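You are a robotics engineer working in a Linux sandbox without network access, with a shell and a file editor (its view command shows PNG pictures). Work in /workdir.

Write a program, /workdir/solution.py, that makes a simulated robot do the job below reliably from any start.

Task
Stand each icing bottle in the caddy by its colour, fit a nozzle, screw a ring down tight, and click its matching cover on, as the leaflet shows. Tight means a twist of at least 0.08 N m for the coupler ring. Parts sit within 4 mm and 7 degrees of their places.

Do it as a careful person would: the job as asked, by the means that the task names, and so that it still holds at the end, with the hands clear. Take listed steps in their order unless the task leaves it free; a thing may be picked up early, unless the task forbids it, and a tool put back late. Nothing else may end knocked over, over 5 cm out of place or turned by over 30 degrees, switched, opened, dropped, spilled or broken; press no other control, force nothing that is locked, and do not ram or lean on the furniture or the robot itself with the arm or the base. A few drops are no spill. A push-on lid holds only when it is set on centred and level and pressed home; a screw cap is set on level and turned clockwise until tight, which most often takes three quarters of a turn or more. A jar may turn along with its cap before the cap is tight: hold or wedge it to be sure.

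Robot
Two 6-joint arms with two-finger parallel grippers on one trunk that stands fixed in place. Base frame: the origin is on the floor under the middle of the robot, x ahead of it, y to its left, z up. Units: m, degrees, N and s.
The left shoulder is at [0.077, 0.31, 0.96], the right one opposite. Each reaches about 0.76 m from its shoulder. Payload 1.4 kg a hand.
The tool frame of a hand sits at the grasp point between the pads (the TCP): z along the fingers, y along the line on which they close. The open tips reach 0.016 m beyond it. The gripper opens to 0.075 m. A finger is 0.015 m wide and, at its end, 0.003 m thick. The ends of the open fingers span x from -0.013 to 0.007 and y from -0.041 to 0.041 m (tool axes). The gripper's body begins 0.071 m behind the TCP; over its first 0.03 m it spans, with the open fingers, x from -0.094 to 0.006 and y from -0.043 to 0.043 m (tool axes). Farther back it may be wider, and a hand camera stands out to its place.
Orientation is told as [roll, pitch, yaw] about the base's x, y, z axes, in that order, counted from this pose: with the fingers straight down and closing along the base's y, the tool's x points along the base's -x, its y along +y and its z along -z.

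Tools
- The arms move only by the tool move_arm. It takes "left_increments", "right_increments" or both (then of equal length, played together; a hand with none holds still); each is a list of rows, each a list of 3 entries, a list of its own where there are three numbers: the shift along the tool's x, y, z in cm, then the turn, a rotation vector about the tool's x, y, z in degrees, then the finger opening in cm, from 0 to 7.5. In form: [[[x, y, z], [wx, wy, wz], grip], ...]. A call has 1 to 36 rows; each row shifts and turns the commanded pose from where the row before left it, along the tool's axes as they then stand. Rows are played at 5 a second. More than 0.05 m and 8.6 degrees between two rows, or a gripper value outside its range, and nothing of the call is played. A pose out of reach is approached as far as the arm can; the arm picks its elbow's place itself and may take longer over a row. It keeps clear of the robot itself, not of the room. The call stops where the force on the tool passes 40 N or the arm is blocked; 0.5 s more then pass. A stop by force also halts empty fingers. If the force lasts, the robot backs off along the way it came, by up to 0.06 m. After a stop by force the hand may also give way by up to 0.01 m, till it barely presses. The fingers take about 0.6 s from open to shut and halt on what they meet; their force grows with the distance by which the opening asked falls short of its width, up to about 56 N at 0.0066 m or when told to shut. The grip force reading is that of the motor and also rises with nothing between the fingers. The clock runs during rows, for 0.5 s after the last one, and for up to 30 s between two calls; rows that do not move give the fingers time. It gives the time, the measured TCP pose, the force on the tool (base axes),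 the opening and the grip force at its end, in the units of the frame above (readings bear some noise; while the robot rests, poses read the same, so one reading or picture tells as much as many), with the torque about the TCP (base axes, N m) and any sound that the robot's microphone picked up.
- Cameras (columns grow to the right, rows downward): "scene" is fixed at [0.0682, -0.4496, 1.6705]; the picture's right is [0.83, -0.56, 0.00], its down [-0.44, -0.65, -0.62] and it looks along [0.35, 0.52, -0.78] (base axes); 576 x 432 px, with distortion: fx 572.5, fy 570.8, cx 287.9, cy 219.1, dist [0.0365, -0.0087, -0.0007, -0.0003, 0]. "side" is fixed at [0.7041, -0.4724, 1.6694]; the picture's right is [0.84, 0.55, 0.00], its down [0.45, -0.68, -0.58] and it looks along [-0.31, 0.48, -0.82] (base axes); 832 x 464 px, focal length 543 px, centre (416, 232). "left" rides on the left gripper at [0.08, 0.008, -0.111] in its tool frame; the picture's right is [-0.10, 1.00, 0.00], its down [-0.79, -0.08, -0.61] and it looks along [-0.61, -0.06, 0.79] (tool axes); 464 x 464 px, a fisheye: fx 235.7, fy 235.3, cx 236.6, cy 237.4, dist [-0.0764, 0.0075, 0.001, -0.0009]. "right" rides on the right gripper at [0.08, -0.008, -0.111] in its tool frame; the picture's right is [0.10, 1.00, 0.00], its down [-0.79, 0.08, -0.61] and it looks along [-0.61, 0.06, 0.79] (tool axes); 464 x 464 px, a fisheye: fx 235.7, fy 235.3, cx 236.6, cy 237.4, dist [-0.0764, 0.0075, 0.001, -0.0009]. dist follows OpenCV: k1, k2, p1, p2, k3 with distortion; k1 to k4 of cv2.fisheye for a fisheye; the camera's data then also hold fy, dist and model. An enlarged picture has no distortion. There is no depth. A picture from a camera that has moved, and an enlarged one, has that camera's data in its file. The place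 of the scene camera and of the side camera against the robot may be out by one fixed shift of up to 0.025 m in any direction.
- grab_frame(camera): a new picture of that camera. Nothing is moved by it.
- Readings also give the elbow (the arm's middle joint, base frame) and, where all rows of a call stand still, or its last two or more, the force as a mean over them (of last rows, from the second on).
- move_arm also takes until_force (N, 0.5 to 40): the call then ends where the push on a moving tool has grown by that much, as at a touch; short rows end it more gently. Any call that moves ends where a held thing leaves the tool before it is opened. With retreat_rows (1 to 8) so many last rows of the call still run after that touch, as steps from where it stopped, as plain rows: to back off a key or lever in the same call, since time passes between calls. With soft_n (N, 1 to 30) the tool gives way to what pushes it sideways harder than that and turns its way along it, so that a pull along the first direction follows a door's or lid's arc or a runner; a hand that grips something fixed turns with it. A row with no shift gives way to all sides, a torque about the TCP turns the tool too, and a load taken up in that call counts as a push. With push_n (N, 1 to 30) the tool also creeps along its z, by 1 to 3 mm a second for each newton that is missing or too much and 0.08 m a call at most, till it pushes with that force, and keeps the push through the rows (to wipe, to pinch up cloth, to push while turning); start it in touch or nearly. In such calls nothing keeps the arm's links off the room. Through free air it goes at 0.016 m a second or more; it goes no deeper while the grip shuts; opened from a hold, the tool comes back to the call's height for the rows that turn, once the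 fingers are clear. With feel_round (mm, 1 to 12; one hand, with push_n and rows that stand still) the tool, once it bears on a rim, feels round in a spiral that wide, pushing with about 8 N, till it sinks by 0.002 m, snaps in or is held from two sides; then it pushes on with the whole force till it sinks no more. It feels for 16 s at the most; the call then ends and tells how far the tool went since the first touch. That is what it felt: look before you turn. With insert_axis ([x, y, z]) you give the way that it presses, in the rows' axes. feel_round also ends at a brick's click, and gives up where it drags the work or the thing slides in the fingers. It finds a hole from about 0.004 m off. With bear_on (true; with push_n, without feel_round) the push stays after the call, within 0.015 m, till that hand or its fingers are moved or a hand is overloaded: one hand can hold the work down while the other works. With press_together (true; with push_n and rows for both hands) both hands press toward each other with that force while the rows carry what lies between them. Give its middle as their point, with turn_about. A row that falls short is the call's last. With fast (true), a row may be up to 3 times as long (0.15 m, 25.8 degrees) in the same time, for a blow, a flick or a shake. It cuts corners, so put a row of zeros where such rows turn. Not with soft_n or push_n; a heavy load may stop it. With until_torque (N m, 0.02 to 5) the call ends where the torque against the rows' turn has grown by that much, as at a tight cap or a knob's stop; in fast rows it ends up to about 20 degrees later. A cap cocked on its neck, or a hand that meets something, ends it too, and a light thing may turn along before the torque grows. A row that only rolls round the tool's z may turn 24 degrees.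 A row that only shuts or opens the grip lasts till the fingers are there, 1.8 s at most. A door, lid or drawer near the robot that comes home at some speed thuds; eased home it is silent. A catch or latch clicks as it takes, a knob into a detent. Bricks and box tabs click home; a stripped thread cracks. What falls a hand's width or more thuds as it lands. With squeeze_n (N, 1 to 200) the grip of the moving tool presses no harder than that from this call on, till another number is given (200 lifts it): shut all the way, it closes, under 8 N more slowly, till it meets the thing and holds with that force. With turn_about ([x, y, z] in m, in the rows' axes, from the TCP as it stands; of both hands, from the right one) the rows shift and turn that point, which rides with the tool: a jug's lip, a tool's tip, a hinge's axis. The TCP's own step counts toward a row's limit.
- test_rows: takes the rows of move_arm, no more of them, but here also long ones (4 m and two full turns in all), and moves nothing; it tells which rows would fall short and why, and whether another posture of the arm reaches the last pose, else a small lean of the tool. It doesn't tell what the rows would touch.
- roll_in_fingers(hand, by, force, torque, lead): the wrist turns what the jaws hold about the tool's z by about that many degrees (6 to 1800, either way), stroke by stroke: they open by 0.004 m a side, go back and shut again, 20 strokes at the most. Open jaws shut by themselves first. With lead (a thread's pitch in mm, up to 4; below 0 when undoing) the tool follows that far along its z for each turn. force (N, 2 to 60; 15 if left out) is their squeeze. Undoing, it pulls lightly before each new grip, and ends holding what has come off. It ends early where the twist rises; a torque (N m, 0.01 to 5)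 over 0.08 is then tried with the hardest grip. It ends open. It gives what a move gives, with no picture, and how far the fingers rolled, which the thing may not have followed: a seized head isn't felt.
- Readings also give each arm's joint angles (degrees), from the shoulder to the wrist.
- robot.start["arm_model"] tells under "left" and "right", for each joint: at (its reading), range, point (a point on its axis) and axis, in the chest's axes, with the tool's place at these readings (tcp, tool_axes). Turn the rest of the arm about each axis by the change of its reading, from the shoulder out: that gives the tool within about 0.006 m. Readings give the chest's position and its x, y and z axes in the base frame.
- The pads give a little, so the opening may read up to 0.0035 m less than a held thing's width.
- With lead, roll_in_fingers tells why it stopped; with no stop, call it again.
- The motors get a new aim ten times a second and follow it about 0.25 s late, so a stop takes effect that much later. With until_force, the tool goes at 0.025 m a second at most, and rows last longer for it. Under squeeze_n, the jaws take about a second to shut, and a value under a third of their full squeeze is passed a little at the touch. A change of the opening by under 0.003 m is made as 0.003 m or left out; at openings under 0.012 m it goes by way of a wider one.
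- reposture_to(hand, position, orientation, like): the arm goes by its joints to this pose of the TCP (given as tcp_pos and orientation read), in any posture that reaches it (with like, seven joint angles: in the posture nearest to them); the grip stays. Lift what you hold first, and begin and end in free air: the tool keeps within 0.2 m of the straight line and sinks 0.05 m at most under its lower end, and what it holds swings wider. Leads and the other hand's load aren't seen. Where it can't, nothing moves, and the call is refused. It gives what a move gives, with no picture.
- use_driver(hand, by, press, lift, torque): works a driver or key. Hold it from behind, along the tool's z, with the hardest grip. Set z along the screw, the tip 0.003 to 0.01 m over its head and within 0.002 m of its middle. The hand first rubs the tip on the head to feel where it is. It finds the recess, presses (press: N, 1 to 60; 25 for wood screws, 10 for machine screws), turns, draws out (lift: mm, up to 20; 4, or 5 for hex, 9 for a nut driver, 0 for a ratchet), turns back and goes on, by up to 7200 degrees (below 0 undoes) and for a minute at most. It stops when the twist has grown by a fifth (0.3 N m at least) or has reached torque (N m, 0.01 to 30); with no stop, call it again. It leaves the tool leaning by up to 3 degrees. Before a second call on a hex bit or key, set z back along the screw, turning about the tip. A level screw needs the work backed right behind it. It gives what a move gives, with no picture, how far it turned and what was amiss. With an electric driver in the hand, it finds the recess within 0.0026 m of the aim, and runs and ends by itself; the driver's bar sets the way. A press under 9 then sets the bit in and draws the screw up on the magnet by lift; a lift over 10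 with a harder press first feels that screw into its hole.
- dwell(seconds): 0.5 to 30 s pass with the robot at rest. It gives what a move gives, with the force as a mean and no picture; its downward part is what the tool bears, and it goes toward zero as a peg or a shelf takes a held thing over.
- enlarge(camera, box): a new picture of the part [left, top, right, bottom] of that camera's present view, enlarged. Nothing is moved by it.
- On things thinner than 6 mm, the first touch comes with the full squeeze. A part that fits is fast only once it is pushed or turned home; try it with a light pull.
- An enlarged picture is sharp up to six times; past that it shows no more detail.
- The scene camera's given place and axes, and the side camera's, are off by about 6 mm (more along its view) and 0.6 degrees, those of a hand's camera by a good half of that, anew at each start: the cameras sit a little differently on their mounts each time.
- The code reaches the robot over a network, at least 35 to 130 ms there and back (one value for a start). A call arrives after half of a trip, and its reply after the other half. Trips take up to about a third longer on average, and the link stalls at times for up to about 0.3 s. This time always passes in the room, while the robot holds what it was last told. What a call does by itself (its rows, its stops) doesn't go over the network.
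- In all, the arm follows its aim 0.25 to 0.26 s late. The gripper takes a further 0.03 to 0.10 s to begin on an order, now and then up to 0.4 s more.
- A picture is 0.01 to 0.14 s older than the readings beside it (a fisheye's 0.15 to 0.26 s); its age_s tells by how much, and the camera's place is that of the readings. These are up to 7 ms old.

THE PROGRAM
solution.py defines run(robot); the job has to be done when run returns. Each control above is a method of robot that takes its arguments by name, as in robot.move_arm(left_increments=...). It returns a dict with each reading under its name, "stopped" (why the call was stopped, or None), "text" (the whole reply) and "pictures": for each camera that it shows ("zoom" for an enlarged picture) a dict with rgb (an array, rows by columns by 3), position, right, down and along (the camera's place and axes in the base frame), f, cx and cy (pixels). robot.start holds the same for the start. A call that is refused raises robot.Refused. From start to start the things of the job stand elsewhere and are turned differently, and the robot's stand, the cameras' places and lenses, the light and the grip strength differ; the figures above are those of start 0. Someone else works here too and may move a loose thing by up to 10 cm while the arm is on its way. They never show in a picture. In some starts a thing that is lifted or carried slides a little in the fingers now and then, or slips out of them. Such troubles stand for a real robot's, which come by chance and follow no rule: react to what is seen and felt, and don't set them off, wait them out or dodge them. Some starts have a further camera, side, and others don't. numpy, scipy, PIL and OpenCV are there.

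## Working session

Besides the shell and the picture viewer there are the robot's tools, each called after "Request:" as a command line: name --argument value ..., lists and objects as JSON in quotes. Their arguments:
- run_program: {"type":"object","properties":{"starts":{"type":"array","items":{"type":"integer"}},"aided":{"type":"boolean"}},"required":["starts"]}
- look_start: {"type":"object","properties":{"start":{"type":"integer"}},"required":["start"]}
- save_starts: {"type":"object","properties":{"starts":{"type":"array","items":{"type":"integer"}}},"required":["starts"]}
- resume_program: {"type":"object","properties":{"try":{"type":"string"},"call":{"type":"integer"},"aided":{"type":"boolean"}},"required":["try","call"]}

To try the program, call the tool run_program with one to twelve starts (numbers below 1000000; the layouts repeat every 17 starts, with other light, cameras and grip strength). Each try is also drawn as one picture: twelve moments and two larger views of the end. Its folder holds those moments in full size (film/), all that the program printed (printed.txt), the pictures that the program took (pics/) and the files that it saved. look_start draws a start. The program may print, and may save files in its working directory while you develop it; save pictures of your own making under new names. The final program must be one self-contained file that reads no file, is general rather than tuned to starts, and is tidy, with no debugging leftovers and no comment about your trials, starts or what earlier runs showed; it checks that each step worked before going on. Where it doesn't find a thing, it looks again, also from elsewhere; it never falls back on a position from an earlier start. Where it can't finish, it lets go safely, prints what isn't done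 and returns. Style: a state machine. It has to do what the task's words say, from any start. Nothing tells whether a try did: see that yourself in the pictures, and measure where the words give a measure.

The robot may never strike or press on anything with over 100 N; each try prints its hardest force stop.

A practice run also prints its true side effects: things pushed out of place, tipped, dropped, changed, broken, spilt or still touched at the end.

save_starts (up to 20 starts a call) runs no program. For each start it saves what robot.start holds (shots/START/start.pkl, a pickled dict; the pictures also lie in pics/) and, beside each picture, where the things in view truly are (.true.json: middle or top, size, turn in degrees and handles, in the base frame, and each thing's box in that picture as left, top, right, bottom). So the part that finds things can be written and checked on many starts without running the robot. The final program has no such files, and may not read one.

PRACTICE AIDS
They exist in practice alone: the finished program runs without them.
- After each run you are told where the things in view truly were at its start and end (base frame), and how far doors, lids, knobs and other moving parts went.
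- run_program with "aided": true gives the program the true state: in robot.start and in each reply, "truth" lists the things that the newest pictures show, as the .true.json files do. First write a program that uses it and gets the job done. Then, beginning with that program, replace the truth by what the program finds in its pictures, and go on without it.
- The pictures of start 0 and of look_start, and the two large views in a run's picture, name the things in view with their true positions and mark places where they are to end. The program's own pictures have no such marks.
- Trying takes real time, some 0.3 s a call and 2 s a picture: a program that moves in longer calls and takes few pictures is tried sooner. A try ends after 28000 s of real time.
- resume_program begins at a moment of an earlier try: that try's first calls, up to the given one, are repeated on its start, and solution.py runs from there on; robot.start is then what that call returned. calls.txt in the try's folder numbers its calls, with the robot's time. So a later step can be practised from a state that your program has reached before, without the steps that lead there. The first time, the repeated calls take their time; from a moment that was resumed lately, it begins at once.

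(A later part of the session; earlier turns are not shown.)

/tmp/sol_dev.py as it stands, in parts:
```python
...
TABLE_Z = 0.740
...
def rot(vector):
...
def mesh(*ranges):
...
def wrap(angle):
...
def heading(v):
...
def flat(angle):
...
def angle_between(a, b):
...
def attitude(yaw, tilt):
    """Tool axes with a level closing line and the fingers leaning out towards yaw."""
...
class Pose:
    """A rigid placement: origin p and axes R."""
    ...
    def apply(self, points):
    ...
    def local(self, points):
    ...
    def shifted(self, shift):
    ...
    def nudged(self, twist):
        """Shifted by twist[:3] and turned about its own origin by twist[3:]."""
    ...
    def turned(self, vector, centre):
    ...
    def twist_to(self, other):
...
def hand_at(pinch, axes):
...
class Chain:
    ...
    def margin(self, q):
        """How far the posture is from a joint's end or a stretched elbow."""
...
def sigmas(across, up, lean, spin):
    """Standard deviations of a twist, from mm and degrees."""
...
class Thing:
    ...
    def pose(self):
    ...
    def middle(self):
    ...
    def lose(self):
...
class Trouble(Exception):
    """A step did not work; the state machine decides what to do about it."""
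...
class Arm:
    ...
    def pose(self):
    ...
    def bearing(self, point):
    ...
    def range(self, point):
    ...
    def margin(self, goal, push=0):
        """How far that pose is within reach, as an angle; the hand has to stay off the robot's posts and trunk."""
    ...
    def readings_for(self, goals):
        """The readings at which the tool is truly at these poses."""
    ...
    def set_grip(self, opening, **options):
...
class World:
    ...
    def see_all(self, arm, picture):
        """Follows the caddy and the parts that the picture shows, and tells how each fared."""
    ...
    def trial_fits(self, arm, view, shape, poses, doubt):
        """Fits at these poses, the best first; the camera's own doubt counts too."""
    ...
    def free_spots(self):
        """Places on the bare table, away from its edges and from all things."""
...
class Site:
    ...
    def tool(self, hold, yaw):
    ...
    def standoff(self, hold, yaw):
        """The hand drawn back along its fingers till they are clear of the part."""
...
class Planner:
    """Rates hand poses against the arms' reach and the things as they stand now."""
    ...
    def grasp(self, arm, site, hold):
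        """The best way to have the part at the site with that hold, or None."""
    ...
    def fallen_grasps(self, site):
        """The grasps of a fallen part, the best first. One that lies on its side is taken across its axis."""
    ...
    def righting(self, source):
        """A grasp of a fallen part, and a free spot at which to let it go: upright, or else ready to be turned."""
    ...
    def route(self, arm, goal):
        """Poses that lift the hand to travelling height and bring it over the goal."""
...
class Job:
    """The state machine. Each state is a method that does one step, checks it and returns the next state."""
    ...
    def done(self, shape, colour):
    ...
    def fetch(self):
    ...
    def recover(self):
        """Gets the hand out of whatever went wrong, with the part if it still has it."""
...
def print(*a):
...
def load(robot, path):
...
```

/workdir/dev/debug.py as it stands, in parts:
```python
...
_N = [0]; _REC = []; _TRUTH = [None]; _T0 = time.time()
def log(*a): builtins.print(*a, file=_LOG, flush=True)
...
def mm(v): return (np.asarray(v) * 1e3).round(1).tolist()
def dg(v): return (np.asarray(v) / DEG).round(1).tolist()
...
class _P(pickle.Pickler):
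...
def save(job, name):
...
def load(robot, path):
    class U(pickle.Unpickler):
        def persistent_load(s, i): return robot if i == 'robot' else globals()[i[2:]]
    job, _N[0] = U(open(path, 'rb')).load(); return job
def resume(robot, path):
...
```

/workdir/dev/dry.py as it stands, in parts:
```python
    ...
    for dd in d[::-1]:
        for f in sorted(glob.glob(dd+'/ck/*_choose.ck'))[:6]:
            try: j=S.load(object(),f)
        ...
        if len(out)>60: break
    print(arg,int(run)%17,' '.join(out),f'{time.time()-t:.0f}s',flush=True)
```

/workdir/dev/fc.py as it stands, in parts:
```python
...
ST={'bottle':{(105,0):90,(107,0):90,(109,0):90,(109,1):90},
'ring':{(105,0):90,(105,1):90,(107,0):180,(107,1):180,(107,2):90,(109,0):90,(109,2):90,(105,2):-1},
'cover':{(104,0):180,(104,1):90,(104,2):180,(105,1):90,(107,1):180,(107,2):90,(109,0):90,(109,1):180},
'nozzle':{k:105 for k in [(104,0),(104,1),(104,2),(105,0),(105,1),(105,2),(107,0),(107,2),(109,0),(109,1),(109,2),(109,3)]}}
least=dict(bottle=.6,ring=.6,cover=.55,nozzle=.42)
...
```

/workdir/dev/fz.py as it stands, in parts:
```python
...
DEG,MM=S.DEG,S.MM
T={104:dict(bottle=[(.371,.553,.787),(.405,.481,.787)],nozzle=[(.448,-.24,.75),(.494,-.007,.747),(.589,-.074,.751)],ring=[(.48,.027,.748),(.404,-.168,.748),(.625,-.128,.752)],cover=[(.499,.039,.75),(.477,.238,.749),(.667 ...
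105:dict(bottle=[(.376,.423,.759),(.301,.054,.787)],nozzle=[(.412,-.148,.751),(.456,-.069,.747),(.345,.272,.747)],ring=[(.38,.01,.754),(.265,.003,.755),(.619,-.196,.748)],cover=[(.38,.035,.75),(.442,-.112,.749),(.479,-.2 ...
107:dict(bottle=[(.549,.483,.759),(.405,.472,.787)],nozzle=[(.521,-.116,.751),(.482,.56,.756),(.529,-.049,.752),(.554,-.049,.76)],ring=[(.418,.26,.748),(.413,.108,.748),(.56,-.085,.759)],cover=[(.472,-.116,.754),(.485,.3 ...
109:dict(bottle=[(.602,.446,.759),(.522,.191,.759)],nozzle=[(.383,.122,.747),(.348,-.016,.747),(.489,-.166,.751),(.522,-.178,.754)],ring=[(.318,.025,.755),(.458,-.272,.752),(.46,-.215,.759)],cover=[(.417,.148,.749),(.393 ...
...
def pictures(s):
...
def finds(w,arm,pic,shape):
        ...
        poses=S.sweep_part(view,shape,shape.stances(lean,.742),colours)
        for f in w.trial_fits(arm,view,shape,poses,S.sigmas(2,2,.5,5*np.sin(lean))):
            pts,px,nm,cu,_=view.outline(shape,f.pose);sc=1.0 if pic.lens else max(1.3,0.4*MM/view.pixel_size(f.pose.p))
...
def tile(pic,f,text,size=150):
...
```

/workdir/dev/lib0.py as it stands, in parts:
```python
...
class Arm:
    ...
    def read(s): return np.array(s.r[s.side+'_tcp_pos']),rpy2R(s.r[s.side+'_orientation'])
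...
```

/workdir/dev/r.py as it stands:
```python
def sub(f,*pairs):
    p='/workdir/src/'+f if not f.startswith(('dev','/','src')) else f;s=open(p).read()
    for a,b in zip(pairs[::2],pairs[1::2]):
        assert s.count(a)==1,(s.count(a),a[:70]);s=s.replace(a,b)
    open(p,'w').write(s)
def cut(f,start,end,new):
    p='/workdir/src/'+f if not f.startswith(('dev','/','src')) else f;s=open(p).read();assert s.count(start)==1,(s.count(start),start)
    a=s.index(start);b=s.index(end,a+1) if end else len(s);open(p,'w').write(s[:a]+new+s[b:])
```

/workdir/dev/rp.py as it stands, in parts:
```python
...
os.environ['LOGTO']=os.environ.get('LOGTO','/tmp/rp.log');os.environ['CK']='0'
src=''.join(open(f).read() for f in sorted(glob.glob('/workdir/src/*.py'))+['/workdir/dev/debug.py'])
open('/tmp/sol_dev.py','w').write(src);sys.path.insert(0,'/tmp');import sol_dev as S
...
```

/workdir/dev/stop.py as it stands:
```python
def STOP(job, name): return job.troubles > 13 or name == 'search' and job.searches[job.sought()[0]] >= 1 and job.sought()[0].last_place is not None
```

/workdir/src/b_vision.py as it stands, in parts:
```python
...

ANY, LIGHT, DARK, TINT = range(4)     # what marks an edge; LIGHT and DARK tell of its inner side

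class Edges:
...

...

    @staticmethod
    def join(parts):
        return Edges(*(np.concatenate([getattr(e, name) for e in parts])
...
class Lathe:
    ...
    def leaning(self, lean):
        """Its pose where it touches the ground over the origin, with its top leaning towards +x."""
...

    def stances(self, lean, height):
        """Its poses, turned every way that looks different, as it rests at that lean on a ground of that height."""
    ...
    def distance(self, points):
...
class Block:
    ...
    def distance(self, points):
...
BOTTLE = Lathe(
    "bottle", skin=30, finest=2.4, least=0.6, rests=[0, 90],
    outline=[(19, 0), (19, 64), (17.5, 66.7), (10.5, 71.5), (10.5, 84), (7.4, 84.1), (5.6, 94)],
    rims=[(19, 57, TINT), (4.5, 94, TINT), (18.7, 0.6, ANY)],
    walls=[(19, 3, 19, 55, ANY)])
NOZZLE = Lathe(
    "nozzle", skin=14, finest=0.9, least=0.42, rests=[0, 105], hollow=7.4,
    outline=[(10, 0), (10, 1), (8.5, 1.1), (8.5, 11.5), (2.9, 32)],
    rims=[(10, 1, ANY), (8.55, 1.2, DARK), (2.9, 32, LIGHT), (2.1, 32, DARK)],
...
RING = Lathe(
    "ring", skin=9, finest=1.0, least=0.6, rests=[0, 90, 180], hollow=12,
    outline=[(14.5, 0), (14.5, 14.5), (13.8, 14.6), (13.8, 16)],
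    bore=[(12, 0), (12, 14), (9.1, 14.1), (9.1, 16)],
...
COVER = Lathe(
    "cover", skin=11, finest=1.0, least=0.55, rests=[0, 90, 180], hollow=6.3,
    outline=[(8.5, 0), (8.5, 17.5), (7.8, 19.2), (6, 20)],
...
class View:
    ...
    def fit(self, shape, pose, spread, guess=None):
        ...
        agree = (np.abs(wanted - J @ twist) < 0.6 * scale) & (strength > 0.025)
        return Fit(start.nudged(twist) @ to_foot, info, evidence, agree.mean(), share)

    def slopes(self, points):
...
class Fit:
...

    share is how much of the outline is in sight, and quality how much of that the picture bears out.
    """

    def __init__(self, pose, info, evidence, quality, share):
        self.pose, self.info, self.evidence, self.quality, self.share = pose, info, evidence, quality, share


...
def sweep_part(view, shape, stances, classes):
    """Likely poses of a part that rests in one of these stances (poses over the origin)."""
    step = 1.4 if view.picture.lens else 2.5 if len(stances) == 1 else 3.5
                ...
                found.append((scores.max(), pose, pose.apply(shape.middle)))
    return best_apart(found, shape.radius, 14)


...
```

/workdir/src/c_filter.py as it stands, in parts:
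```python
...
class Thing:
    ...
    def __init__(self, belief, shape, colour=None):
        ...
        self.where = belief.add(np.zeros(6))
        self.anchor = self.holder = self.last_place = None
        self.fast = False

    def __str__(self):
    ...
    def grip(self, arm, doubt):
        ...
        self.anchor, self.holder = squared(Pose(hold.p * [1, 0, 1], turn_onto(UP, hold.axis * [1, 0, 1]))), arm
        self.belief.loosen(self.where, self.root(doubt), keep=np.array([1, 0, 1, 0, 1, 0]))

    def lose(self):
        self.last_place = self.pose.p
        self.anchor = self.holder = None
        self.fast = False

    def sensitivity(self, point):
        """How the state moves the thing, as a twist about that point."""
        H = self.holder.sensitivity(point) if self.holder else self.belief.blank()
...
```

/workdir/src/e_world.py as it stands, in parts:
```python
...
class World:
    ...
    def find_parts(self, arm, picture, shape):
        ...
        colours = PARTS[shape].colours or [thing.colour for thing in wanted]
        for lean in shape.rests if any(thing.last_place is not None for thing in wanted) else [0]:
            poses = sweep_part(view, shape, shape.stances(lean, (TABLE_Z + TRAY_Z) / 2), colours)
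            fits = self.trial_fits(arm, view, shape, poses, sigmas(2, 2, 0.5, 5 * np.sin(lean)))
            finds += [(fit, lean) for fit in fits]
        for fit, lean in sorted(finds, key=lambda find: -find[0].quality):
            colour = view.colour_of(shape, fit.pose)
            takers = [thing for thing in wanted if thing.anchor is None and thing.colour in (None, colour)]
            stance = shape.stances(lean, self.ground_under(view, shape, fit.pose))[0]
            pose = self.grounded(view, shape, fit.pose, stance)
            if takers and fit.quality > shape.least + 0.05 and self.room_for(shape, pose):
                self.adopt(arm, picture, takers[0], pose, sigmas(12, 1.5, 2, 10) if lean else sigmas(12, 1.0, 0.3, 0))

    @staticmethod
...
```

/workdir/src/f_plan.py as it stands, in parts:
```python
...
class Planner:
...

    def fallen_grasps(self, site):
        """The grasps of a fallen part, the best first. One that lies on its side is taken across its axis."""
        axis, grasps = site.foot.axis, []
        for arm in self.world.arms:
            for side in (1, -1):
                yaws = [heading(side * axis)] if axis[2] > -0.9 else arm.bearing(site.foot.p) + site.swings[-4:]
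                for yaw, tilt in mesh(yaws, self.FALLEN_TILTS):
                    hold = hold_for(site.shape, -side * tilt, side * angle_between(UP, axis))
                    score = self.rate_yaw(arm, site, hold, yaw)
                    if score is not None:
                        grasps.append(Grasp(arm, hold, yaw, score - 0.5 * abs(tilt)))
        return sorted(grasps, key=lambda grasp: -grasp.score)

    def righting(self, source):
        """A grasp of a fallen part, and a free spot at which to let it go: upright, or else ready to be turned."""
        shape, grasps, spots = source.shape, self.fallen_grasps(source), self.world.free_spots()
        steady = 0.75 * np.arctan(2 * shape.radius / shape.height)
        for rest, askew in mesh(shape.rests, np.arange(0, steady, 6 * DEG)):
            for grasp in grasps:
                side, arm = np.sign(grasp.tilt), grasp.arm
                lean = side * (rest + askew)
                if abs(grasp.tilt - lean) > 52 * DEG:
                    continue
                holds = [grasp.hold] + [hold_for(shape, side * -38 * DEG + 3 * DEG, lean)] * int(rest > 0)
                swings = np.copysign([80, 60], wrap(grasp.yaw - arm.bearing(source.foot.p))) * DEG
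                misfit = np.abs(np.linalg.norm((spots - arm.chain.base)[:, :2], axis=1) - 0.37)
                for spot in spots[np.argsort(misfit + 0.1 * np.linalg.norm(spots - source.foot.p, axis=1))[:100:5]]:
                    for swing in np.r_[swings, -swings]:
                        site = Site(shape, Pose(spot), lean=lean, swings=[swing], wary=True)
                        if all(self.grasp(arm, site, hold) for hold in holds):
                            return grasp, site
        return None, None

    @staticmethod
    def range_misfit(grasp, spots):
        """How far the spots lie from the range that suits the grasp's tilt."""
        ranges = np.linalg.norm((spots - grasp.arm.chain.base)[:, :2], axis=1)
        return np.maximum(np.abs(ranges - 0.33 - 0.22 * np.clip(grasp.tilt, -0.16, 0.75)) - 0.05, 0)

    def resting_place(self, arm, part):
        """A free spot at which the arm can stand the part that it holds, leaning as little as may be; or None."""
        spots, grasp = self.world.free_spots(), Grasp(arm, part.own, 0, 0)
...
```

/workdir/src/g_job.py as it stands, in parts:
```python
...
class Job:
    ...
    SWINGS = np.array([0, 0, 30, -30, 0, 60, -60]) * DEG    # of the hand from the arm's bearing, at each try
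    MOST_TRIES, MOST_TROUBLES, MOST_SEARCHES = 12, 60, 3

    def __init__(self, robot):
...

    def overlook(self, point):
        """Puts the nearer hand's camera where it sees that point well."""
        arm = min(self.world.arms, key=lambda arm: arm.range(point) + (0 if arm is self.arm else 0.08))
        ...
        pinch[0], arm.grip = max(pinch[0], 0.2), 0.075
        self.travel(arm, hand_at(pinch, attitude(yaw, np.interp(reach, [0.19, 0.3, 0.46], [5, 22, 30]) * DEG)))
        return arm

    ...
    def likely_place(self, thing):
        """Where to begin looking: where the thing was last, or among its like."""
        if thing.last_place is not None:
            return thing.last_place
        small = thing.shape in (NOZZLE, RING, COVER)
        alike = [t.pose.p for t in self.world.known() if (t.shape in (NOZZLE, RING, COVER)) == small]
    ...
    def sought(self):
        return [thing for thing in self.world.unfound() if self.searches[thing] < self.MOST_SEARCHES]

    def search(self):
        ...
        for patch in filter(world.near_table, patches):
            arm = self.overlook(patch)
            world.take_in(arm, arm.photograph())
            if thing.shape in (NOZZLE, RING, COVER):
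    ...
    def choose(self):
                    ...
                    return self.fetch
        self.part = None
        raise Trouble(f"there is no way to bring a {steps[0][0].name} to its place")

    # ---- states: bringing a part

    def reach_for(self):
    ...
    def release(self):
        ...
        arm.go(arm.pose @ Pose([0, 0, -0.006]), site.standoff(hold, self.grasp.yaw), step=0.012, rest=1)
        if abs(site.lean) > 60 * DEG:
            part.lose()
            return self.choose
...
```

View /workdir/view/m.png

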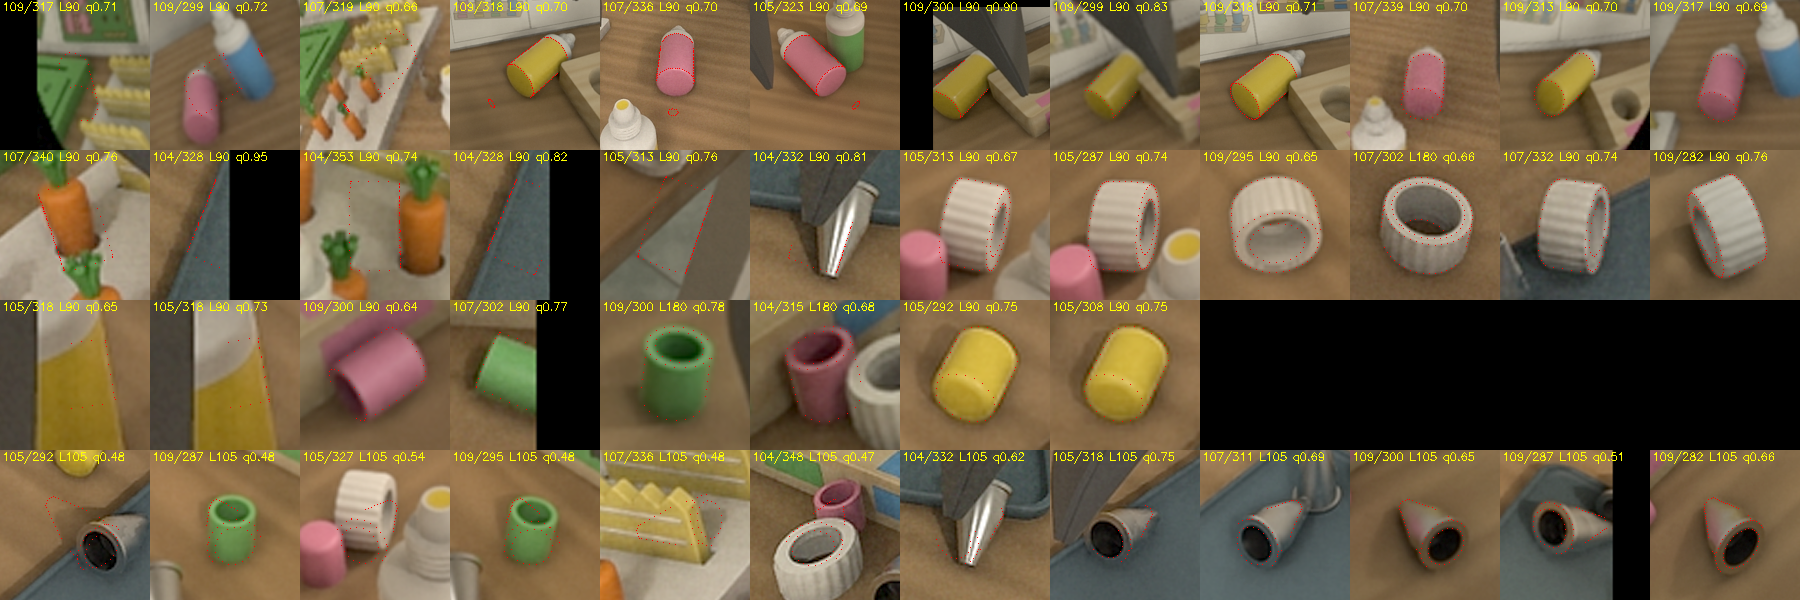

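```bash
cd /workdir/dev && cat > fh.py <<'E'
from fz import *
res=sum((pickle.load(open(f'/tmp/fz{s}.pk','rb')) for s in (104,105,107,109)),[])
exec(open('fc.py').read().split('res=')[1].split('\n',1)[1].split('tiles=[]')[0])
out={};tiles=[]
for s in (104,105,107,109):
    for n,job,arm,pic in pictures(s):
        w=job.world
        for p in w.parts:
            if p.known: p.lose()
        w.see_all(arm,pic)
        if pic.lens: continue
        view=w.view(arm,pic)
        for shape,rs in ((S.RING,[10.8,11.1,11.4,11.7,12]),(S.COVER,[5.7,6,6.3,6.6,6.9]),(S.NOZZLE,[6.8,7.1,7.4,7.7,8])):
            for k,p in enumerate(T[s][shape.name]):
                lean=ST[shape.name].get((s,k),-1)
                if lean<0 or view.pixel_size(np.array(p))>shape.finest or not view.clear(np.array([p])+np.array([[0,0,0],[.01,0,0],[0,.01,0],[-.01,0,0],[0,-.01,0]])).all(): continue
                best=[]
                for st in shape.stances(lean*DEG,.74 if p[2]<.7505 or shape is S.RING and p[2]<.756 else .744):
                    c=st.shifted(np.r_[p[:2]-st.apply(shape.middle)[:2],0]);sh=S.mesh(np.arange(-14,15.),np.arange(-14,15.),[0])*MM
                    m=view.match(shape,c,sh,2.5);best.append((m.max(),c.shifted(sh[m.argmax()])))
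                best.sort(key=lambda b:-b[0]);poses=[b[1] for b in best[:4]];poses+=[q.turned(np.pi*S.UP,q.apply(shape.middle)) for q in poses[:2]]
                keep=shape.hollow;qs=[]
                for r in rs:
                    shape.hollow=r*MM;F=w.trial_fits(arm,view,shape,poses,S.sigmas(2,2,.5,5));qs.append(F[0] if F else None)
                shape.hollow=keep
                if all(qs):
                    out.setdefault(shape.name,[]).append([f.quality for f in qs])
                    f=max(qs,key=lambda f:f.quality);f.view,f.shape,f.mid=view,shape,f.pose.apply(shape.middle)
                    if f.quality<.72: tiles.append(tile(pic,f,f'{s}/{n} q{f.quality:.2f} m{best[0][0]:.2f}',225))
for k,v in out.items(): print(k,len(v),np.mean(v,0).round(3))
tiles=tiles[:40]
while len(tiles)%8: tiles.append(tiles[0]*0)
cv2.imwrite('/workdir/view/m.png',np.vstack([np.hstack(tiles[i:i+8]) for i in range(0,len(tiles),8)]))
E
python3 fh.py
```

```text
cover 17 [0.837 0.861 0.852 0.797 0.712]
nozzle 29 [0.672 0.679 0.686 0.605 0.585]
ring 26 [0.818 0.816 0.798 0.737 0.716]
```

View /workdir/view/m.png

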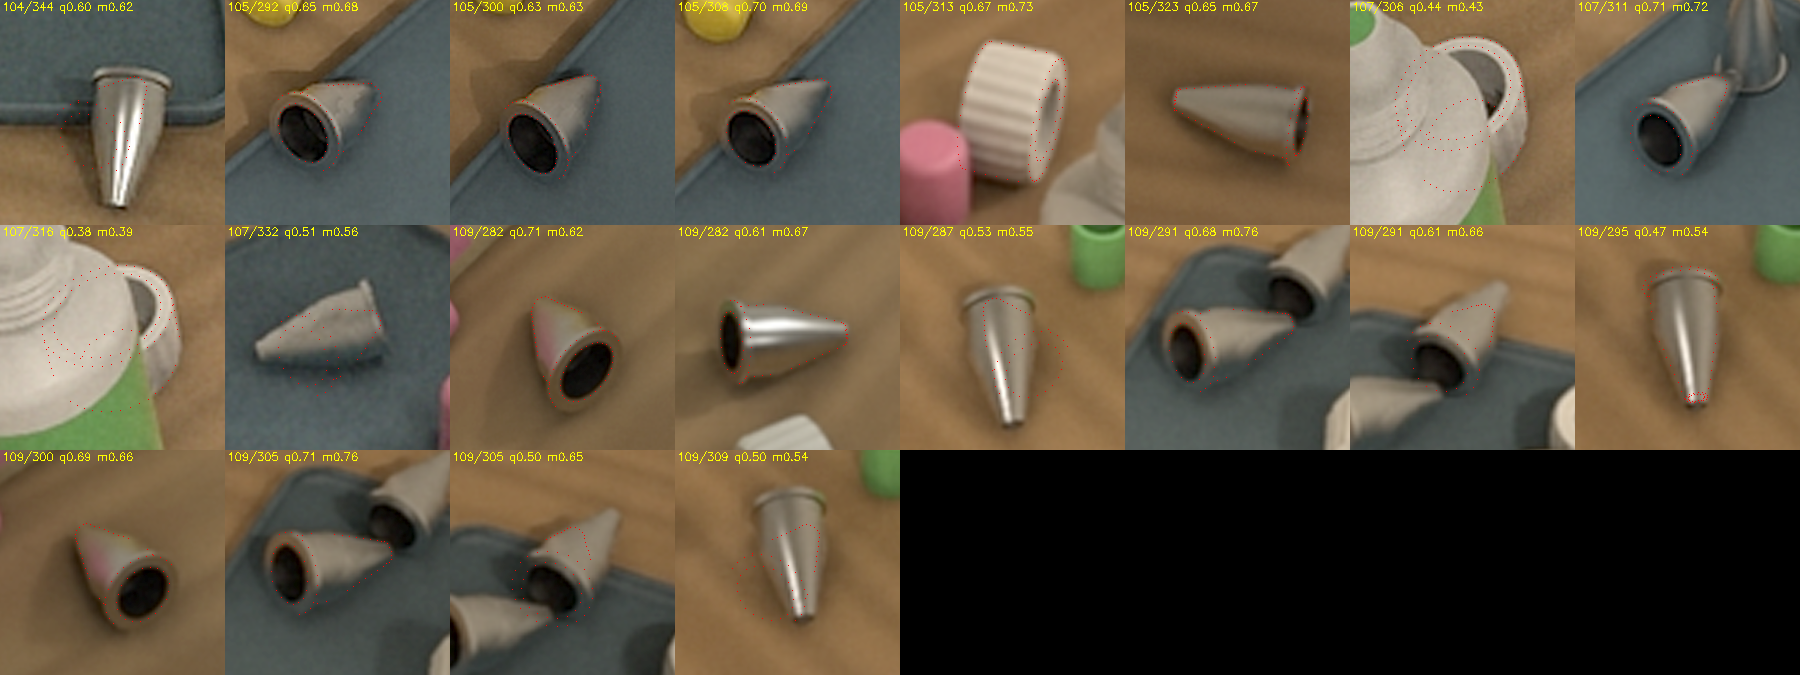

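```bash
cd /workdir && cat > /tmp/e4.py <<'E'
import sys; sys.path.insert(0,'/workdir/dev')
from r import *
sub('b_vision.py','hollow=7.4','hollow=7.25','hollow=12','hollow=11','hollow=6.3','hollow=6.1')
sub('dev/fz.py','''        for f in w.trial_fits(''','''        if np.sin(lean)>.1: poses+=[q.turned(np.pi*S.UP,q.apply(shape.middle)) for q in poses]
        for f in w.trial_fits(''')
E
python3 /tmp/e4.py; cd dev && export OMP_NUM_THREADS=1 && (python3 fz.py 104 105 & sleep 3; python3 fz.py 107 109; wait) 2>&1 | tail; cat > fd.py <<'E'
import pickle,sys,numpy as np,cv2,collections
res=sum((pickle.load(open(f'/tmp/fz{s}.pk','rb')) for s in (104,105,107,109)),[])
exec(open('fc.py').read().split('res=')[1].split('\n',1)[1].split('tiles=[]')[0])
def sec(r,p):
    px,nm,cu,ag,st=r['data'];a=np.arctan2(nm[:,1],nm[:,0])
    w=np.maximum(np.cos(a-np.arange(8)[:,None]*np.pi/4),0)**p
    return ((w@ag)/(w.sum(1)+1)).min()
for sh in least:
    R=[r for r in res if r['shape']==sh and r['lean'] and r['q']>least[sh]+.05]
    G={}
    for r in R:
        if ST[sh].get((r['s'],r['k']))==r['lean'] and r['d']<.014:
            k=r['s'],r['k'],r['n']
            if k not in G or G[k]['q']<r['q']: G[k]=r
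    tr=list(G.values());fa=[r for r in R if r['k']<0]
    for name,f in (('p4',lambda r:sec(r,4)),('p2',lambda r:sec(r,2)),('p1',lambda r:sec(r,1)),('cells',spread)):
        print(sh,name,'T',' '.join(f'{x*100:.0f}' for x in sorted(map(f,tr))[:16]),f'(of {len(tr)})  F',' '.join(f'{x*100:.0f}' for x in sorted(map(f,fa))[::-1][:7]))
E
python3 fd.py
```

```text
Still running in the background as job /tmp/bash_jobs.1000/504131350728 (pid 11269).
```

```bash
cat /tmp/bash_jobs.1000/504131350728/stdout /tmp/bash_jobs.1000/504131350728/stderr | cut -c1-200
```

```text
bottle p4 T 0 0 0 0 0 4 10 32 37 41 44 44 45 48 59 61 (of 19)  F 44 27 16 0 0 0 0
bottle p2 T 0 0 0 1 6 19 31 40 41 44 44 45 45 48 59 67 (of 19)  F 48 34 24 2 0 0 0
bottle p1 T 0 4 10 12 20 30 44 46 46 47 49 49 52 62 67 70 (of 19)  F 53 43 35 13 1 0 0
bottle cells T 65 71 74 74 77 78 79 79 81 85 85 88 90 92 93 94 (of 19)  F 90 85 83 77 74 73 65
ring p4 T 6 49 50 53 55 57 58 59 61 62 63 63 63 64 66 75 (of 24)  F 33 29 29 20 20 20 20
ring p2 T 16 53 56 56 59 61 62 64 65 65 65 66 68 68 69 79 (of 24)  F 59 58 51 46 42 42 42
ring p1 T 28 55 59 60 62 62 66 67 67 68 69 70 71 71 73 81 (of 24)  F 76 72 70 70 66 61 60
ring cells T 79 82 82 83 85 86 87 87 88 89 90 90 91 92 96 96 (of 24)  F 91 90 86 80 73 72 71
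cover p4 T 6 10 28 41 46 46 46 47 48 49 52 52 59 61 64 70 (of 20)  F 8 1 1 0
cover p2 T 14 21 31 48 49 50 51 51 52 53 53 55 61 68 70 73 (of 20)  F 15 10 8 6
cover p1 T 19 20 35 50 53 55 55 55 56 57 58 58 65 74 74 75 (of 20)  F 33 30 27 10
cover cells T 71 73 75 75 78 79 80 81 82 83 84 87 89 90 90 94 (of 20)  F 67 64 62 45
nozzle p4 T 0 0 1 2 9 18 25 26 29 30 33 34 37 38 39 40 (of 28)  F 33 28 25 22 20 19 19
nozzle p2 T 0 0 3 8 17 21 28 30 34 36 41 41 42 42 42 42 (of 28)  F 37 29 28 27 27 27 24
nozzle p1 T 0 2 7 17 22 25 30 34 36 39 43 44 44 45 46 47 (of 28)  F 39 33 30 30 30 30 29
nozzle cells T 54 61 63 65 67 67 67 67 70 71 71 72 74 75 76 76 (of 28)  F 71 70 68 64 63 63 63
```

```bash
cd /workdir && cat > /tmp/e5.py <<'E'
import sys; sys.path.insert(0,'/workdir/dev')
from r import *
sub('b_vision.py',
'''        return Fit(start.nudged(twist) @ to_foot, info, evidence, agree.mean(), share)
''','''        facing = np.maximum(flat(np.arange(8) * np.pi / 4)[:2].T @ normals.T, 0) ** 4
        weakest = (facing @ agree / (facing.sum(1) + 1)).min()
        return Fit(start.nudged(twist) @ to_foot, info, evidence, agree.mean(), weakest, share)
'''.replace("flat(np.arange(8) * np.pi / 4)[:2].T @ normals.T","COMPASS @ normals.T"),
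'''ANY, LIGHT, DARK, TINT = range(4)''','''COMPASS = np.array([flat(k * np.pi / 4)[:2] for k in range(8)])
ANY, LIGHT, DARK, TINT = range(4)''',
'''    share is how much of the outline is in sight, and quality how much of that the picture bears out.
''','''    share is how much of the outline is in sight, quality how much of that the picture bears out, and weakest
    the same for the side of the outline that fares worst.
''',
'''quality, share):
        self.pose, self.info, self.evidence, self.quality, self.share = pose, info, evidence, quality, share
''','''quality, weakest, share):
        self.pose, self.info, self.evidence = pose, info, evidence
        self.quality, self.weakest, self.share = quality, weakest, share
''',
'''    return best_apart(found, shape.radius, 14)
''','''    poses = best_apart(found, shape.radius, 14)
    return poses + [pose.turned(np.pi * UP, pose.apply(shape.middle)) for pose in poses if len(stances) > 1]
''',
'''(poses over the origin)."""''','''(poses over the origin), either way round."""''')
sub('c_filter.py',
'''        self.anchor = self.holder = self.last_place = None
        self.fast = False
''','''        self.anchor = self.holder = None
        self.fast, self.losses = False, []
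''',
'''        self.last_place = self.pose.p
''','''        self.losses.append(self.middle)
''',
'''keep=np.array([1, 0, 1, 0, 1, 0]))
''','''keep=np.array([1, 0, 1, 0, 1, 0]))
        self.losses = []
''',
'''    def sensitivity(self, point):
        """How the state moves the thing''','''    def misled_at(self, point):
        """Whether the thing has been lost there so often that it must be something else that shows there."""
        return sum(np.linalg.norm(place - point) < 0.025 for place in self.losses) >= 3

    def sensitivity(self, point):
        """How the state moves the thing''')
sub('e_world.py',
'any(thing.last_place is not None for thing in wanted)','any(thing.losses for thing in wanted)',
'''for fit in fits]
        for fit, lean in sorted''','''for fit in fits if lean == 0 or fit.weakest > 0.35]
        for fit, lean in sorted''',
'''            takers = [thing for thing in wanted if thing.anchor is None and thing.colour in (None, colour)]
            stance = shape.stances(lean, self.ground_under(view, shape, fit.pose))[0]
            pose = self.grounded(view, shape, fit.pose, stance)
''','''            stance = shape.stances(lean, self.ground_under(view, shape, fit.pose))[0]
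            pose = self.grounded(view, shape, fit.pose, stance)
            takers = [thing for thing in wanted if thing.anchor is None and thing.colour in (None, colour)
                      and not thing.misled_at(pose.apply(shape.middle))]
''')
sub('g_job.py',
'''        if thing.last_place is not None:
            return thing.last_place
''','''        for place in reversed(thing.losses):
            if not thing.misled_at(place):
                return place
''',
'''    def overlook(self, point):
        """Puts the nearer hand's camera where it sees that point well."""''','''    def overlook(self, point, swing=0.0):
        """Puts the nearer hand's camera where it sees that point well, swung round it by that much if it can be."""''',
'''        self.travel(arm, hand_at(pinch, attitude(yaw, np.interp(reach, [0.19, 0.3, 0.46], [5, 22, 30]) * DEG)))
''','''        goal = hand_at(pinch, attitude(yaw, np.interp(reach, [0.19, 0.3, 0.46], [5, 22, 30]) * DEG))
        aside = goal.turned(swing * UP, point)
        self.travel(arm, aside if aside.p[0] > 0.2 and arm.margin(aside) > self.AMPLE_MARGIN else goal)
''',
'''            arm = self.overlook(patch)
''','''            arm = self.overlook(patch, self.SEARCH_SWINGS[self.searches[thing] - 1])
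''',
'''    MOST_TRIES, MOST_TROUBLES, MOST_SEARCHES = 12, 60, 3
''','''    SEARCH_SWINGS = np.array([0, 50, -50]) * DEG            # the same, at each round of a search
    MOST_TRIES, MOST_TROUBLES = 12, 60
''',
'self.searches[thing] < self.MOST_SEARCHES','self.searches[thing] < len(self.SEARCH_SWINGS)',
'''        if abs(site.lean) > 60 * DEG:
''','''        if site.wary or abs(site.lean) > 30 * DEG:
''',
'''        self.part = None
        raise Trouble(f"there is no way''','''        self.part = None
        for part in loose:
            if part.losses:
                part.lose()
        raise Trouble(f"there is no way''')
sub('dev/stop.py',"job.sought()[0].last_place is not None","bool(job.sought()[0].losses)")
sub('dev/debug.py',"job, _N[0] = U(open(path, 'rb')).load(); return job","""job, _N[0] = U(open(path, 'rb')).load(); job.__dict__.setdefault('rightings', Counter())
    for t in job.world.things:
        if not hasattr(t, 'losses'): t.losses = [] if t.last_place is None else [t.last_place]
    return job""")
E
python3 /tmp/e5.py && cat > dev/dr.py <<'E'
# dry righting: random fallen poses; plans, routes and straight descents
from rp import *
import time,collections
DEG,MM,UP=S.DEG,S.MM,S.UP
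def teleport(arm,pose):
    q=arm.posture(pose);arm.q=q;arm.read=arm.command=arm.readings_for([pose])[0]
def line_ok(arm,a,b):
    return min(arm.margin(a.nudged(a.twist_to(b)*s)) for s in np.linspace(0,1,6)[1:])
def go(w,arm,goal):
    r=S.Planner(w).route(arm,goal);m=min(line_ok(arm,a,b) for a,b in zip([arm.pose]+r,r+[goal]));teleport(arm,goal);return m/DEG
rng=np.random.default_rng(int(sys.argv[1]));stat=collections.Counter()
for run in sys.argv[2:]:
  for trial in range(14):
    for f in sorted(glob.glob(f'/workdir/runs/*_start{run}/ck/*_choose.ck'))[::-1]:
        pass
    d=sorted(glob.glob(f'/workdir/runs/02[67]_start{run}'))[-1];fs=sorted(glob.glob(d+'/ck/*_choose.ck'))
    shape=[S.BOTTLE,S.NOZZLE,S.RING,S.COVER][trial%4]
    for f in fs:
        job=S.load(object(),f);w=job.world
        st=job.open_steps()
        if not w.unfound() and st and st[0][0] is shape and len(st)<=(1 if shape is S.BOTTLE else 4): break
    part=next(p for p in w.parts if p.shape is shape and not p.holder)
    lean=rng.choice(shape.rests[1:]);p0=part.pose.p;part.anchor=None
    for _ in range(200):
        p=np.r_[p0[:2]+rng.normal(0,.07,2),.74]
        if p[0]>.24 and all(t.shape.distance(t.pose.local((p+.01*UP)[None]))[0]>shape.span+.012 for t in w.known()) and (w.bare(p[None])[0] or np.linalg.norm(p-p0)<.06): break
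    if not w.bare(p[None])[0]: p[2]=.744
    R=S.rot(rng.uniform(0,7)*UP);pose=S.Pose(p,R)@shape.leaning(lean);part.put(pose,S.sigmas(1,1,1,1));out=[f'{run} {shape.name} L{lean/DEG:.0f} {p[:2].round(2)}'];t=time.time()
    for k in range(5):
        if not part.fallen: stat['ok']+=1;break
        src=job.site_of(part);g,site=S.Planner(w,job.AMPLE_MARGIN).righting(src)
        if not g: out.append(f'NOWAY({len(S.Planner(w,job.AMPLE_MARGIN).fallen_grasps(src))})');stat['noway']+=1;break
        arm=g.arm;arm.grip=S.PARTS[shape].opening
        try:
            teleport(arm,S.hand_at([0.25,0.46*arm.sign,0.96],S.attitude(0,8*DEG)))
            m1=go(w,arm,src.standoff(g.hold,g.yaw));tool=src.tool(g.hold,g.yaw);teleport(arm,tool.shifted(.022*UP))
            part.put(g.hold,S.sigmas(1,1,1,0),arm);arm.grip=0
            g2=S.Planner(w).grasp(arm,site,g.hold);m2=go(w,arm,site.tool(g.hold,g2.yaw).shifted(site.rise*UP))
            part.anchor=part.holder=None;teleport(arm,site.standoff(g.hold,g2.yaw));m3=go(w,arm,S.hand_at([0.3,0.3*arm.sign,0.93],S.attitude(0,20*DEG)))
        except S.Trouble as e: out.append(f'T:{e}');stat['route']+=1;break
        rest=min(shape.rests,key=lambda r:abs(r-abs(site.lean)))*np.sign(site.lean)
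        part.put(S.Pose(site.foot.p,S.rot(g2.yaw*UP))@shape.leaning(rest),S.sigmas(1,1,1,1))
        t0=S.angle_between(-UP,tool.axis)/DEG
        out.append(f'[{arm.side[0]} sw{S.wrap(g.yaw-arm.bearing(p))/DEG:.0f} t{t0:.0f} eq{g.tilt/DEG:.0f}>{site.lean/DEG:.0f} sw{site.swings[0]/DEG:.0f} m{m1:.0f},{m2:.0f},{m3:.0f}]');p=site.foot.p
    else: stat['loop']+=1
    print(*out,f'{time.time()-t:.0f}s',flush=True)
print(stat)
E
ls -d runs/026* runs/027* | tr '\n' ' '; cd dev; export OMP_NUM_THREADS=1; timeout 500 python3 dr.py 1 $(ls -d ../runs/027* | sed 's/.*start//' | head -2)
```

```text
runs/026_start117 runs/026_start118 runs/026_start119 runs/026_start120 runs/026_start121 runs/026_start122 runs/026_start123 runs/026_start124 runs/027_start120 runs/027_start123 runs/027_start125 runs/027_start126 runs/027_start127 runs/027_start128 runs/027_start129 runs/027_start130 runs/027_start131 runs/027_start132 runs/027_start133 runs/027_start137 120 bottle L90 [0.4  0.46] [l sw33 t0 eq90>90 sw-80 m11,11,26] [l sw-80 t40 eq50>0 sw-80 m4,5,9] 1s
120 nozzle L105 [ 0.31 -0.02] [l sw-94 t0 eq-105>-105 sw-60 m20,20,23] T:there is no clear way for the left arm 2s
120 ring L180 [ 0.33 -0.01] [l sw80 t40 eq-140>-102 sw-60 m18,4,4] [l sw-60 t44 eq-46>-6 sw80 m24,6,4] 5s
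120 cover L180 [ 0.33 -0.07] [l sw80 t30 eq-150>-114 sw-80 m13,3,8] [l sw-80 t44 eq-46>-6 sw60 m17,3,4] 17s
120 bottle L90 [0.26 0.41] [l sw-132 t35 eq55>6 sw-80 m23,17,11] 0s
120 nozzle L105 [ 0.32 -0.1 ] [r sw84 t0 eq-105>-105 sw60 m16,6,6] [r sw60 t44 eq-61>-24 sw-60 m16,4,3] 3s
120 ring L90 [ 0.32 -0.14] [r sw77 t40 eq-50>-12 sw-80 m17,4,3] 2s
120 cover L90 [ 0.41 -0.33] [r sw-114 t12 eq-102>-90 sw-80 m15,12,10] [r sw-80 t44 eq-46>-12 sw60 m7,3,3] 5s
120 bottle L90 [0.32 0.45] [l sw-21 t0 eq90>90 sw-80 m21,21,25] [l sw-80 t40 eq50>0 sw-60 m7,4,38] 1s
120 nozzle L105 [ 0.29 -0.05] [l sw5 t0 eq105>105 sw80 m5,5,23] [l sw80 t40 eq65>18 sw80 m4,4,10] 1s
120 ring L180 [ 0.31 -0.13] [l sw-60 t24 eq-156>-114 sw-60 m20,4,4] [l sw-60 t44 eq-46>-6 sw60 m24,7,5] 23s
120 cover L90 [ 0.35 -0.24] [r sw-24 t0 eq-90>-90 sw80 m17,16,16] [r sw80 t44 eq-46>-12 sw-80 m12,7,5] 4s
120 bottle L90 [0.38 0.3 ] [l sw82 t0 eq-90>-90 sw-80 m24,22,23] [l sw-80 t40 eq-50>-0 sw-80 m9,5,5] 1s
120 nozzle L105 [ 0.28 -0.05] [r sw25 t0 eq-105>-105 sw80 m16,13,13] [r sw80 t44 eq-61>-24 sw-60 m9,5,3] 2s
123 bottle L90 [0.59 0.34] [l sw34 t40 eq-50>-0 sw-80 m22,5,3] 1s
123 nozzle L105 [ 0.26 -0.31] [r sw102 t0 eq105>105 sw80 m21,21,21] [r sw80 t40 eq65>18 sw80 m6,7,15] 1s
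123 ring L90 [ 0.42 -0.26] [r sw-17 t44 eq-46>-6 sw80 m23,4,7] 1s
123 cover L90 [ 0.45 -0.38] [r sw68 t22 eq-68>-30 sw80 m24,6,4] 1s
123 bottle L90 [0.37 0.3 ] [l sw-32 t0 eq-90>-90 sw-80 m21,22,22] [l sw-80 t40 eq-50>-0 sw-80 m6,5,3] 1s
123 nozzle L105 [ 0.25 -0.3 ] [r sw-67 t12 eq-117>-105 sw-80 m20,18,18] [r sw100 t40 eq65>18 sw80 m17,21,15] 2s
123 ring L90 [ 0.52 -0.27] [r sw19 t22 eq-68>-30 sw80 m22,6,4] 1s
123 cover L90 [ 0.4  -0.28] [r sw57 t22 eq68>24 sw-80 m3,4,15] 1s
123 bottle L90 [0.46 0.31] [l sw-63 t30 eq-60>-12 sw80 m21,3,3] 0s
123 nozzle L105 [ 0.25 -0.27] NOWAY(0) 0s
123 ring L180 [ 0.27 -0.26] [r sw80 t30 eq-150>-108 sw80 m22,5,3] [r sw80 t44 eq-46>-6 sw-80 m16,8,6] 3s
123 cover L90 [ 0.4  -0.36] [r sw-12 t44 eq-46>-6 sw80 m16,4,7] 1s
123 bottle L90 [0.5  0.24] [l sw-20 t40 eq-50>-0 sw80 m22,4,3] 0s
123 nozzle L105 [ 0.33 -0.21] [r sw-12 t0 eq105>105 sw80 m21,21,21] [r sw80 t40 eq65>18 sw80 m6,7,15] 1s
Counter({'ok': 26, 'route': 1, 'noway': 1})
```

```bash
cd /workdir && cat > /tmp/e6.py <<'E'
import sys; sys.path.insert(0,'/workdir/dev')
from r import *
cut('f_plan.py','    def righting(','    @staticmethod\n    def range_misfit','''    def righting(self, source):
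        """A grasp of a fallen part, and a free spot at which to let it go: upright, or else ready to be turned."""
        shape, grasps = source.shape, self.fallen_grasps(source)
        for rest in shape.rests:
            for lean in rest + np.arange(0, 0.75 * shape.topples(rest), 6 * DEG):
                for grasp in grasps:
                    spot = abs(abs(grasp.tilt) - lean) < 52 * DEG and self.turning_place(source, grasp, lean, rest > 0)
                    if spot:
                        return grasp, spot
        return None, None

    def turning_place(self, source, grasp, lean, again):
        """A spot for the part at that lean, with the hand sideways on, where it tilts farthest; or None.

        If the part has to be turned again, there has to be room for that too.
        """
        arm, side, spots = grasp.arm, np.sign(grasp.tilt), self.world.free_spots()
        holds = [grasp.hold] + [hold_for(source.shape, (3 - 38 * side) * DEG, side * lean)] * int(again)
        misfit = np.abs(np.linalg.norm((spots - arm.chain.base)[:, :2], axis=1) - 0.37)
        spots = spots[np.argsort(misfit + 0.1 * np.linalg.norm(spots - source.foot.p, axis=1))[:100:4]]
        for swing in np.array([80, 60, -80, -60]) * np.copysign(DEG, wrap(grasp.yaw - arm.bearing(source.foot.p))):
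            for spot in spots:
                site = Site(source.shape, Pose(spot), lean=side * lean, swings=[swing], wary=True)
                if all(self.grasp(arm, site, hold) for hold in holds):
                    return site
        return None

''')
sub('b_vision.py','''    def stances(self''','''    def topples(self, rest):
        """How much farther it may lean before it falls from that rest into another."""
        corner = np.arctan(2 * self.radius / self.height)
        return np.pi / 2 - corner if np.sin(rest) > 0.5 else corner

    def stances(self''')
E
python3 /tmp/e6.py; cd dev; export OMP_NUM_THREADS=1; (timeout 550 python3 dr.py 1 120 123 125 126 > /tmp/a.txt & sleep 3; timeout 550 python3 dr.py 2 127 128 129 130 >/tmp/b.txt; wait); cat /tmp/a.txt /tmp/b.txt | grep -E "T:|NOWAY|Counter|m-|,-| [0-9]{2,}s" | cut -c1-200; cat /tmp/a.txt /tmp/b.txt | grep -oE "eq-?[0-9]+>-?[0-9]+" | sed 's/.*>//' | sort -n | uniq -c | tr '\n' ' '
```

```text
120 cover L180 [ 0.33 -0.07] [l sw80 t30 eq-150>-114 sw60 m13,3,3] [l sw60 t44 eq-46>-6 sw80 m25,4,7] 25s
120 ring L180 [ 0.31 -0.13] [l sw60 t0 eq180>180 sw80 m8,3,23] [l sw-60 t44 eq-136>-96 sw-80 m25,12,10] [l sw-80 t44 eq-46>-6 sw-80 m13,12,10] 22s
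123 nozzle L105 [ 0.25 -0.27] NOWAY(0) 0s
123 ring L180 [ 0.27 -0.26] [r sw80 t0 eq180>180 sw80 m21,21,21] [r sw-60 t44 eq-136>-96 sw80 m24,3,4] [r sw80 t44 eq-46>-6 sw80 m16,9,7] 11s
125 cover L180 [ 0.56 -0.42] [r sw60 t22 eq-158>-120 sw60 m12,3,5] [r sw60 t44 eq-46>-6 sw80 m20,3,4] 10s
125 cover L180 [ 0.53 -0.4 ] [r sw60 t22 eq-158>-120 sw60 m19,7,5] [r sw60 t44 eq-46>-6 sw80 m20,3,4] 12s
125 bottle L90 [0.59 0.17] NOWAY(0) 0s
126 ring L90 [ 0.66 -0.27] NOWAY(0) 0s
126 bottle L90 [0.63 0.39] NOWAY(0) 0s
126 ring L180 [ 0.44 -0.2 ] [r sw-60 t44 eq-136>-108 sw60 m19,7,3] [r sw-120 t35 eq55>12 sw-80 m11,19,16] 18s
126 bottle L90 [0.69 0.37] NOWAY(0) 0s
Counter({'ok': 51, 'noway': 5})
127 ring L180 [ 0.44 -0.25] [r sw-60 t44 eq-136>-102 sw60 m16,6,3] [r sw60 t44 eq-46>-6 sw-80 m17,4,6] 10s
128 cover L180 [ 0.46 -0.26] [r sw60 t0 eq180>180 sw80 m15,13,14] [l sw-60 t44 eq-136>-102 sw-80 m27,12,10] [l sw-80 t44 eq-46>-6 sw-80 m16,7,4] 26s
128 cover L180 [ 0.45 -0.18] [r sw-60 t44 eq-136>-120 sw-80 m22,11,10] [l sw-0 t44 eq-46>-6 sw-80 m27,6,3] 24s
128 ring L180 [ 0.66 -0.19] NOWAY(0) 0s
129 nozzle L105 [ 0.59 -0.08] NOWAY(0) 0s
129 ring L180 [ 0.62 -0.16] NOWAY(0) 1s
130 cover L180 [ 0.48 -0.25] [r sw80 t35 eq-145>-120 sw80 m20,8,8] [r sw80 t44 eq-46>-12 sw80 m8,8,5] 19s
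130 nozzle L105 [ 0.28 -0.2 ] NOWAY(0) 0s
130 cover L180 [ 0.29 -0.25] [r sw60 t24 eq-156>-120 sw80 m24,6,3] [r sw80 t44 eq-46>-12 sw80 m11,7,3] 15s
Counter({'ok': 52, 'noway': 4})
      1 -180       5 -120       1 -114       1 -108      11 -105       9 -102       5 -96       7 -90       7 -30      15 -24      14 -12      25 -6       9 -0       3 0       9 6       2 12      12 18       4 24       3 36      14 90      12 105       4 180 
```

```bash
cd /workdir && cat > /tmp/e7.py <<'E'
import sys; sys.path.insert(0,'/workdir/dev')
from r import *
cut('f_plan.py','    def fallen_grasps(','    def righting(','''    def fallen_grasps(self, site):
        """The grasps of a fallen part, the best first. One that lies on its side is taken across its axis."""
        axis, grasps = site.foot.axis, []
        for arm in self.world.arms:
            for side in (1, -1):
                swings = [wrap(heading(side * axis) - arm.bearing(site.foot.p))] if axis[2] > -0.9 else site.swings
                approach = Site(site.shape, site.foot, swings=swings, wary=True)
                grasps += [self.grasp(arm, approach, hold_for(site.shape, -side * tilt, side * angle_between(UP, axis)))
                           for tilt in self.FALLEN_TILTS]
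        return sorted(filter(None, grasps), key=lambda g: 0.5 * abs(abs(g.tilt) - angle_between(UP, axis)) - g.score)

''')
E
python3 /tmp/e7.py; cat > dev/x5.py <<'E'
def STOP(job, name): return name == 'choose' and job.world.caddy.known and all(job.done(BOTTLE, c) for c in range(4)) or job.troubles > 8
E
cat > dev/x6.py <<'E'


# dev only: drops some parts, then rights whatever has fallen
def dropper(job):
    w = job.world; rng = np.random.default_rng(int(abs(w.caddy.pose.p[0]) * 1e5) % 1000)
    def of(shape): return [p for p in w.parts if p.shape is shape]
    places = []; dropped = []
    for part in of(COVER)[:2] + of(RING)[:2] + of(NOZZLE)[:2] + of(BOTTLE)[:2]:
        try:
            if not part.known: continue
            job.part, job.spot, job.step = part, None, (part.shape, 0)
            gs = Planner(w).grasps(job.site_of(part))
            if not gs: continue
            job.grasp = max(gs.values(), key=lambda g: g.score - abs(g.tilt - .25))
            job.fetch(); arm = job.arm
            spots = w.free_spots(); rg = np.linalg.norm((spots - arm.chain.base)[:, :2], axis=1)
            ok = (rg > .26) & (rg < .42) & (spots[:, 0] > .26) & (spots[:, 1] < .45)
            for q in places: ok &= np.linalg.norm((spots - q)[:, :2], axis=1) > .09
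            p = spots[ok][rng.integers(ok.sum())] if ok.any() and len(places) % 3 != 2 else part.pose.p
            yaw = arm.bearing(p) + rng.uniform(-.9, .9)
            job.travel(arm, hand_at(np.r_[p[:2], TRAVEL_Z], attitude(yaw, job.grasp.tilt)))
            h = rng.uniform(.04, .07) + PARTS[part.shape].pinch
            arm.go(hand_at(np.r_[p[:2], TABLE_Z + h], attitude(yaw, job.grasp.tilt + rng.uniform(.3, .5))), step=.02)
            log('DROP', part, mm(p), mm(h))
            arm.set_grip(PARTS[part.shape].opening); part.lose(); places.append(p); job.searches[part] = 1
        except Trouble as t:
            log('T', t); job.recover()
    job.part = job.step = None; job.searches.clear(); job.dropped = True
_choose = Job.choose
def choose(self):
    if not getattr(self, 'dropped', False):
        if self.sought(): return _choose(self)
        dropper(self)
    self.step = self.part = self.spot = None
    save(self, 'choose'); w = self.world
    log('== choose', [f'{p}{mm(p.middle[:2])}L{angle_between(UP, p.pose.axis) / DEG:.0f}' for p in w.parts if p.known and p.fallen], 'unfound', [str(t) for t in w.unfound()])
    if self.troubles > 14: return self.finish
    if self.sought() and self.searches[self.sought()[0]] < 2:
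        if self.searches[self.sought()[0]] == 1:
            for t in self.sought()[1:]: self.searches[t] = max(self.searches[t], 2)
        return self.search
    for t in self.sought():
        if self.searches[t] >= 2: self.searches[t] = 3
    if self.sought(): return self.choose
    for self.part in w.parts:
        if self.part.known and self.part.fallen and self.rightings[self.part] < 5:
            self.rightings[self.part] += 1; self.step = (self.part.shape, 0)
            self.grasp, self.spot = Planner(w, self.AMPLE_MARGIN).righting(self.site_of(self.part))
            log('RIGHT', self.part, self.grasp and (self.grasp.arm.side, dg(self.grasp.tilt), dg(self.spot.lean), dg(self.spot.swings)))
            if self.grasp: return self.fetch
    self.part = None
    return self.finish
Job.choose = choose
E
python3 dev/build.py dev/debug.py dev/x5.py
```

```text
2301 lines
```

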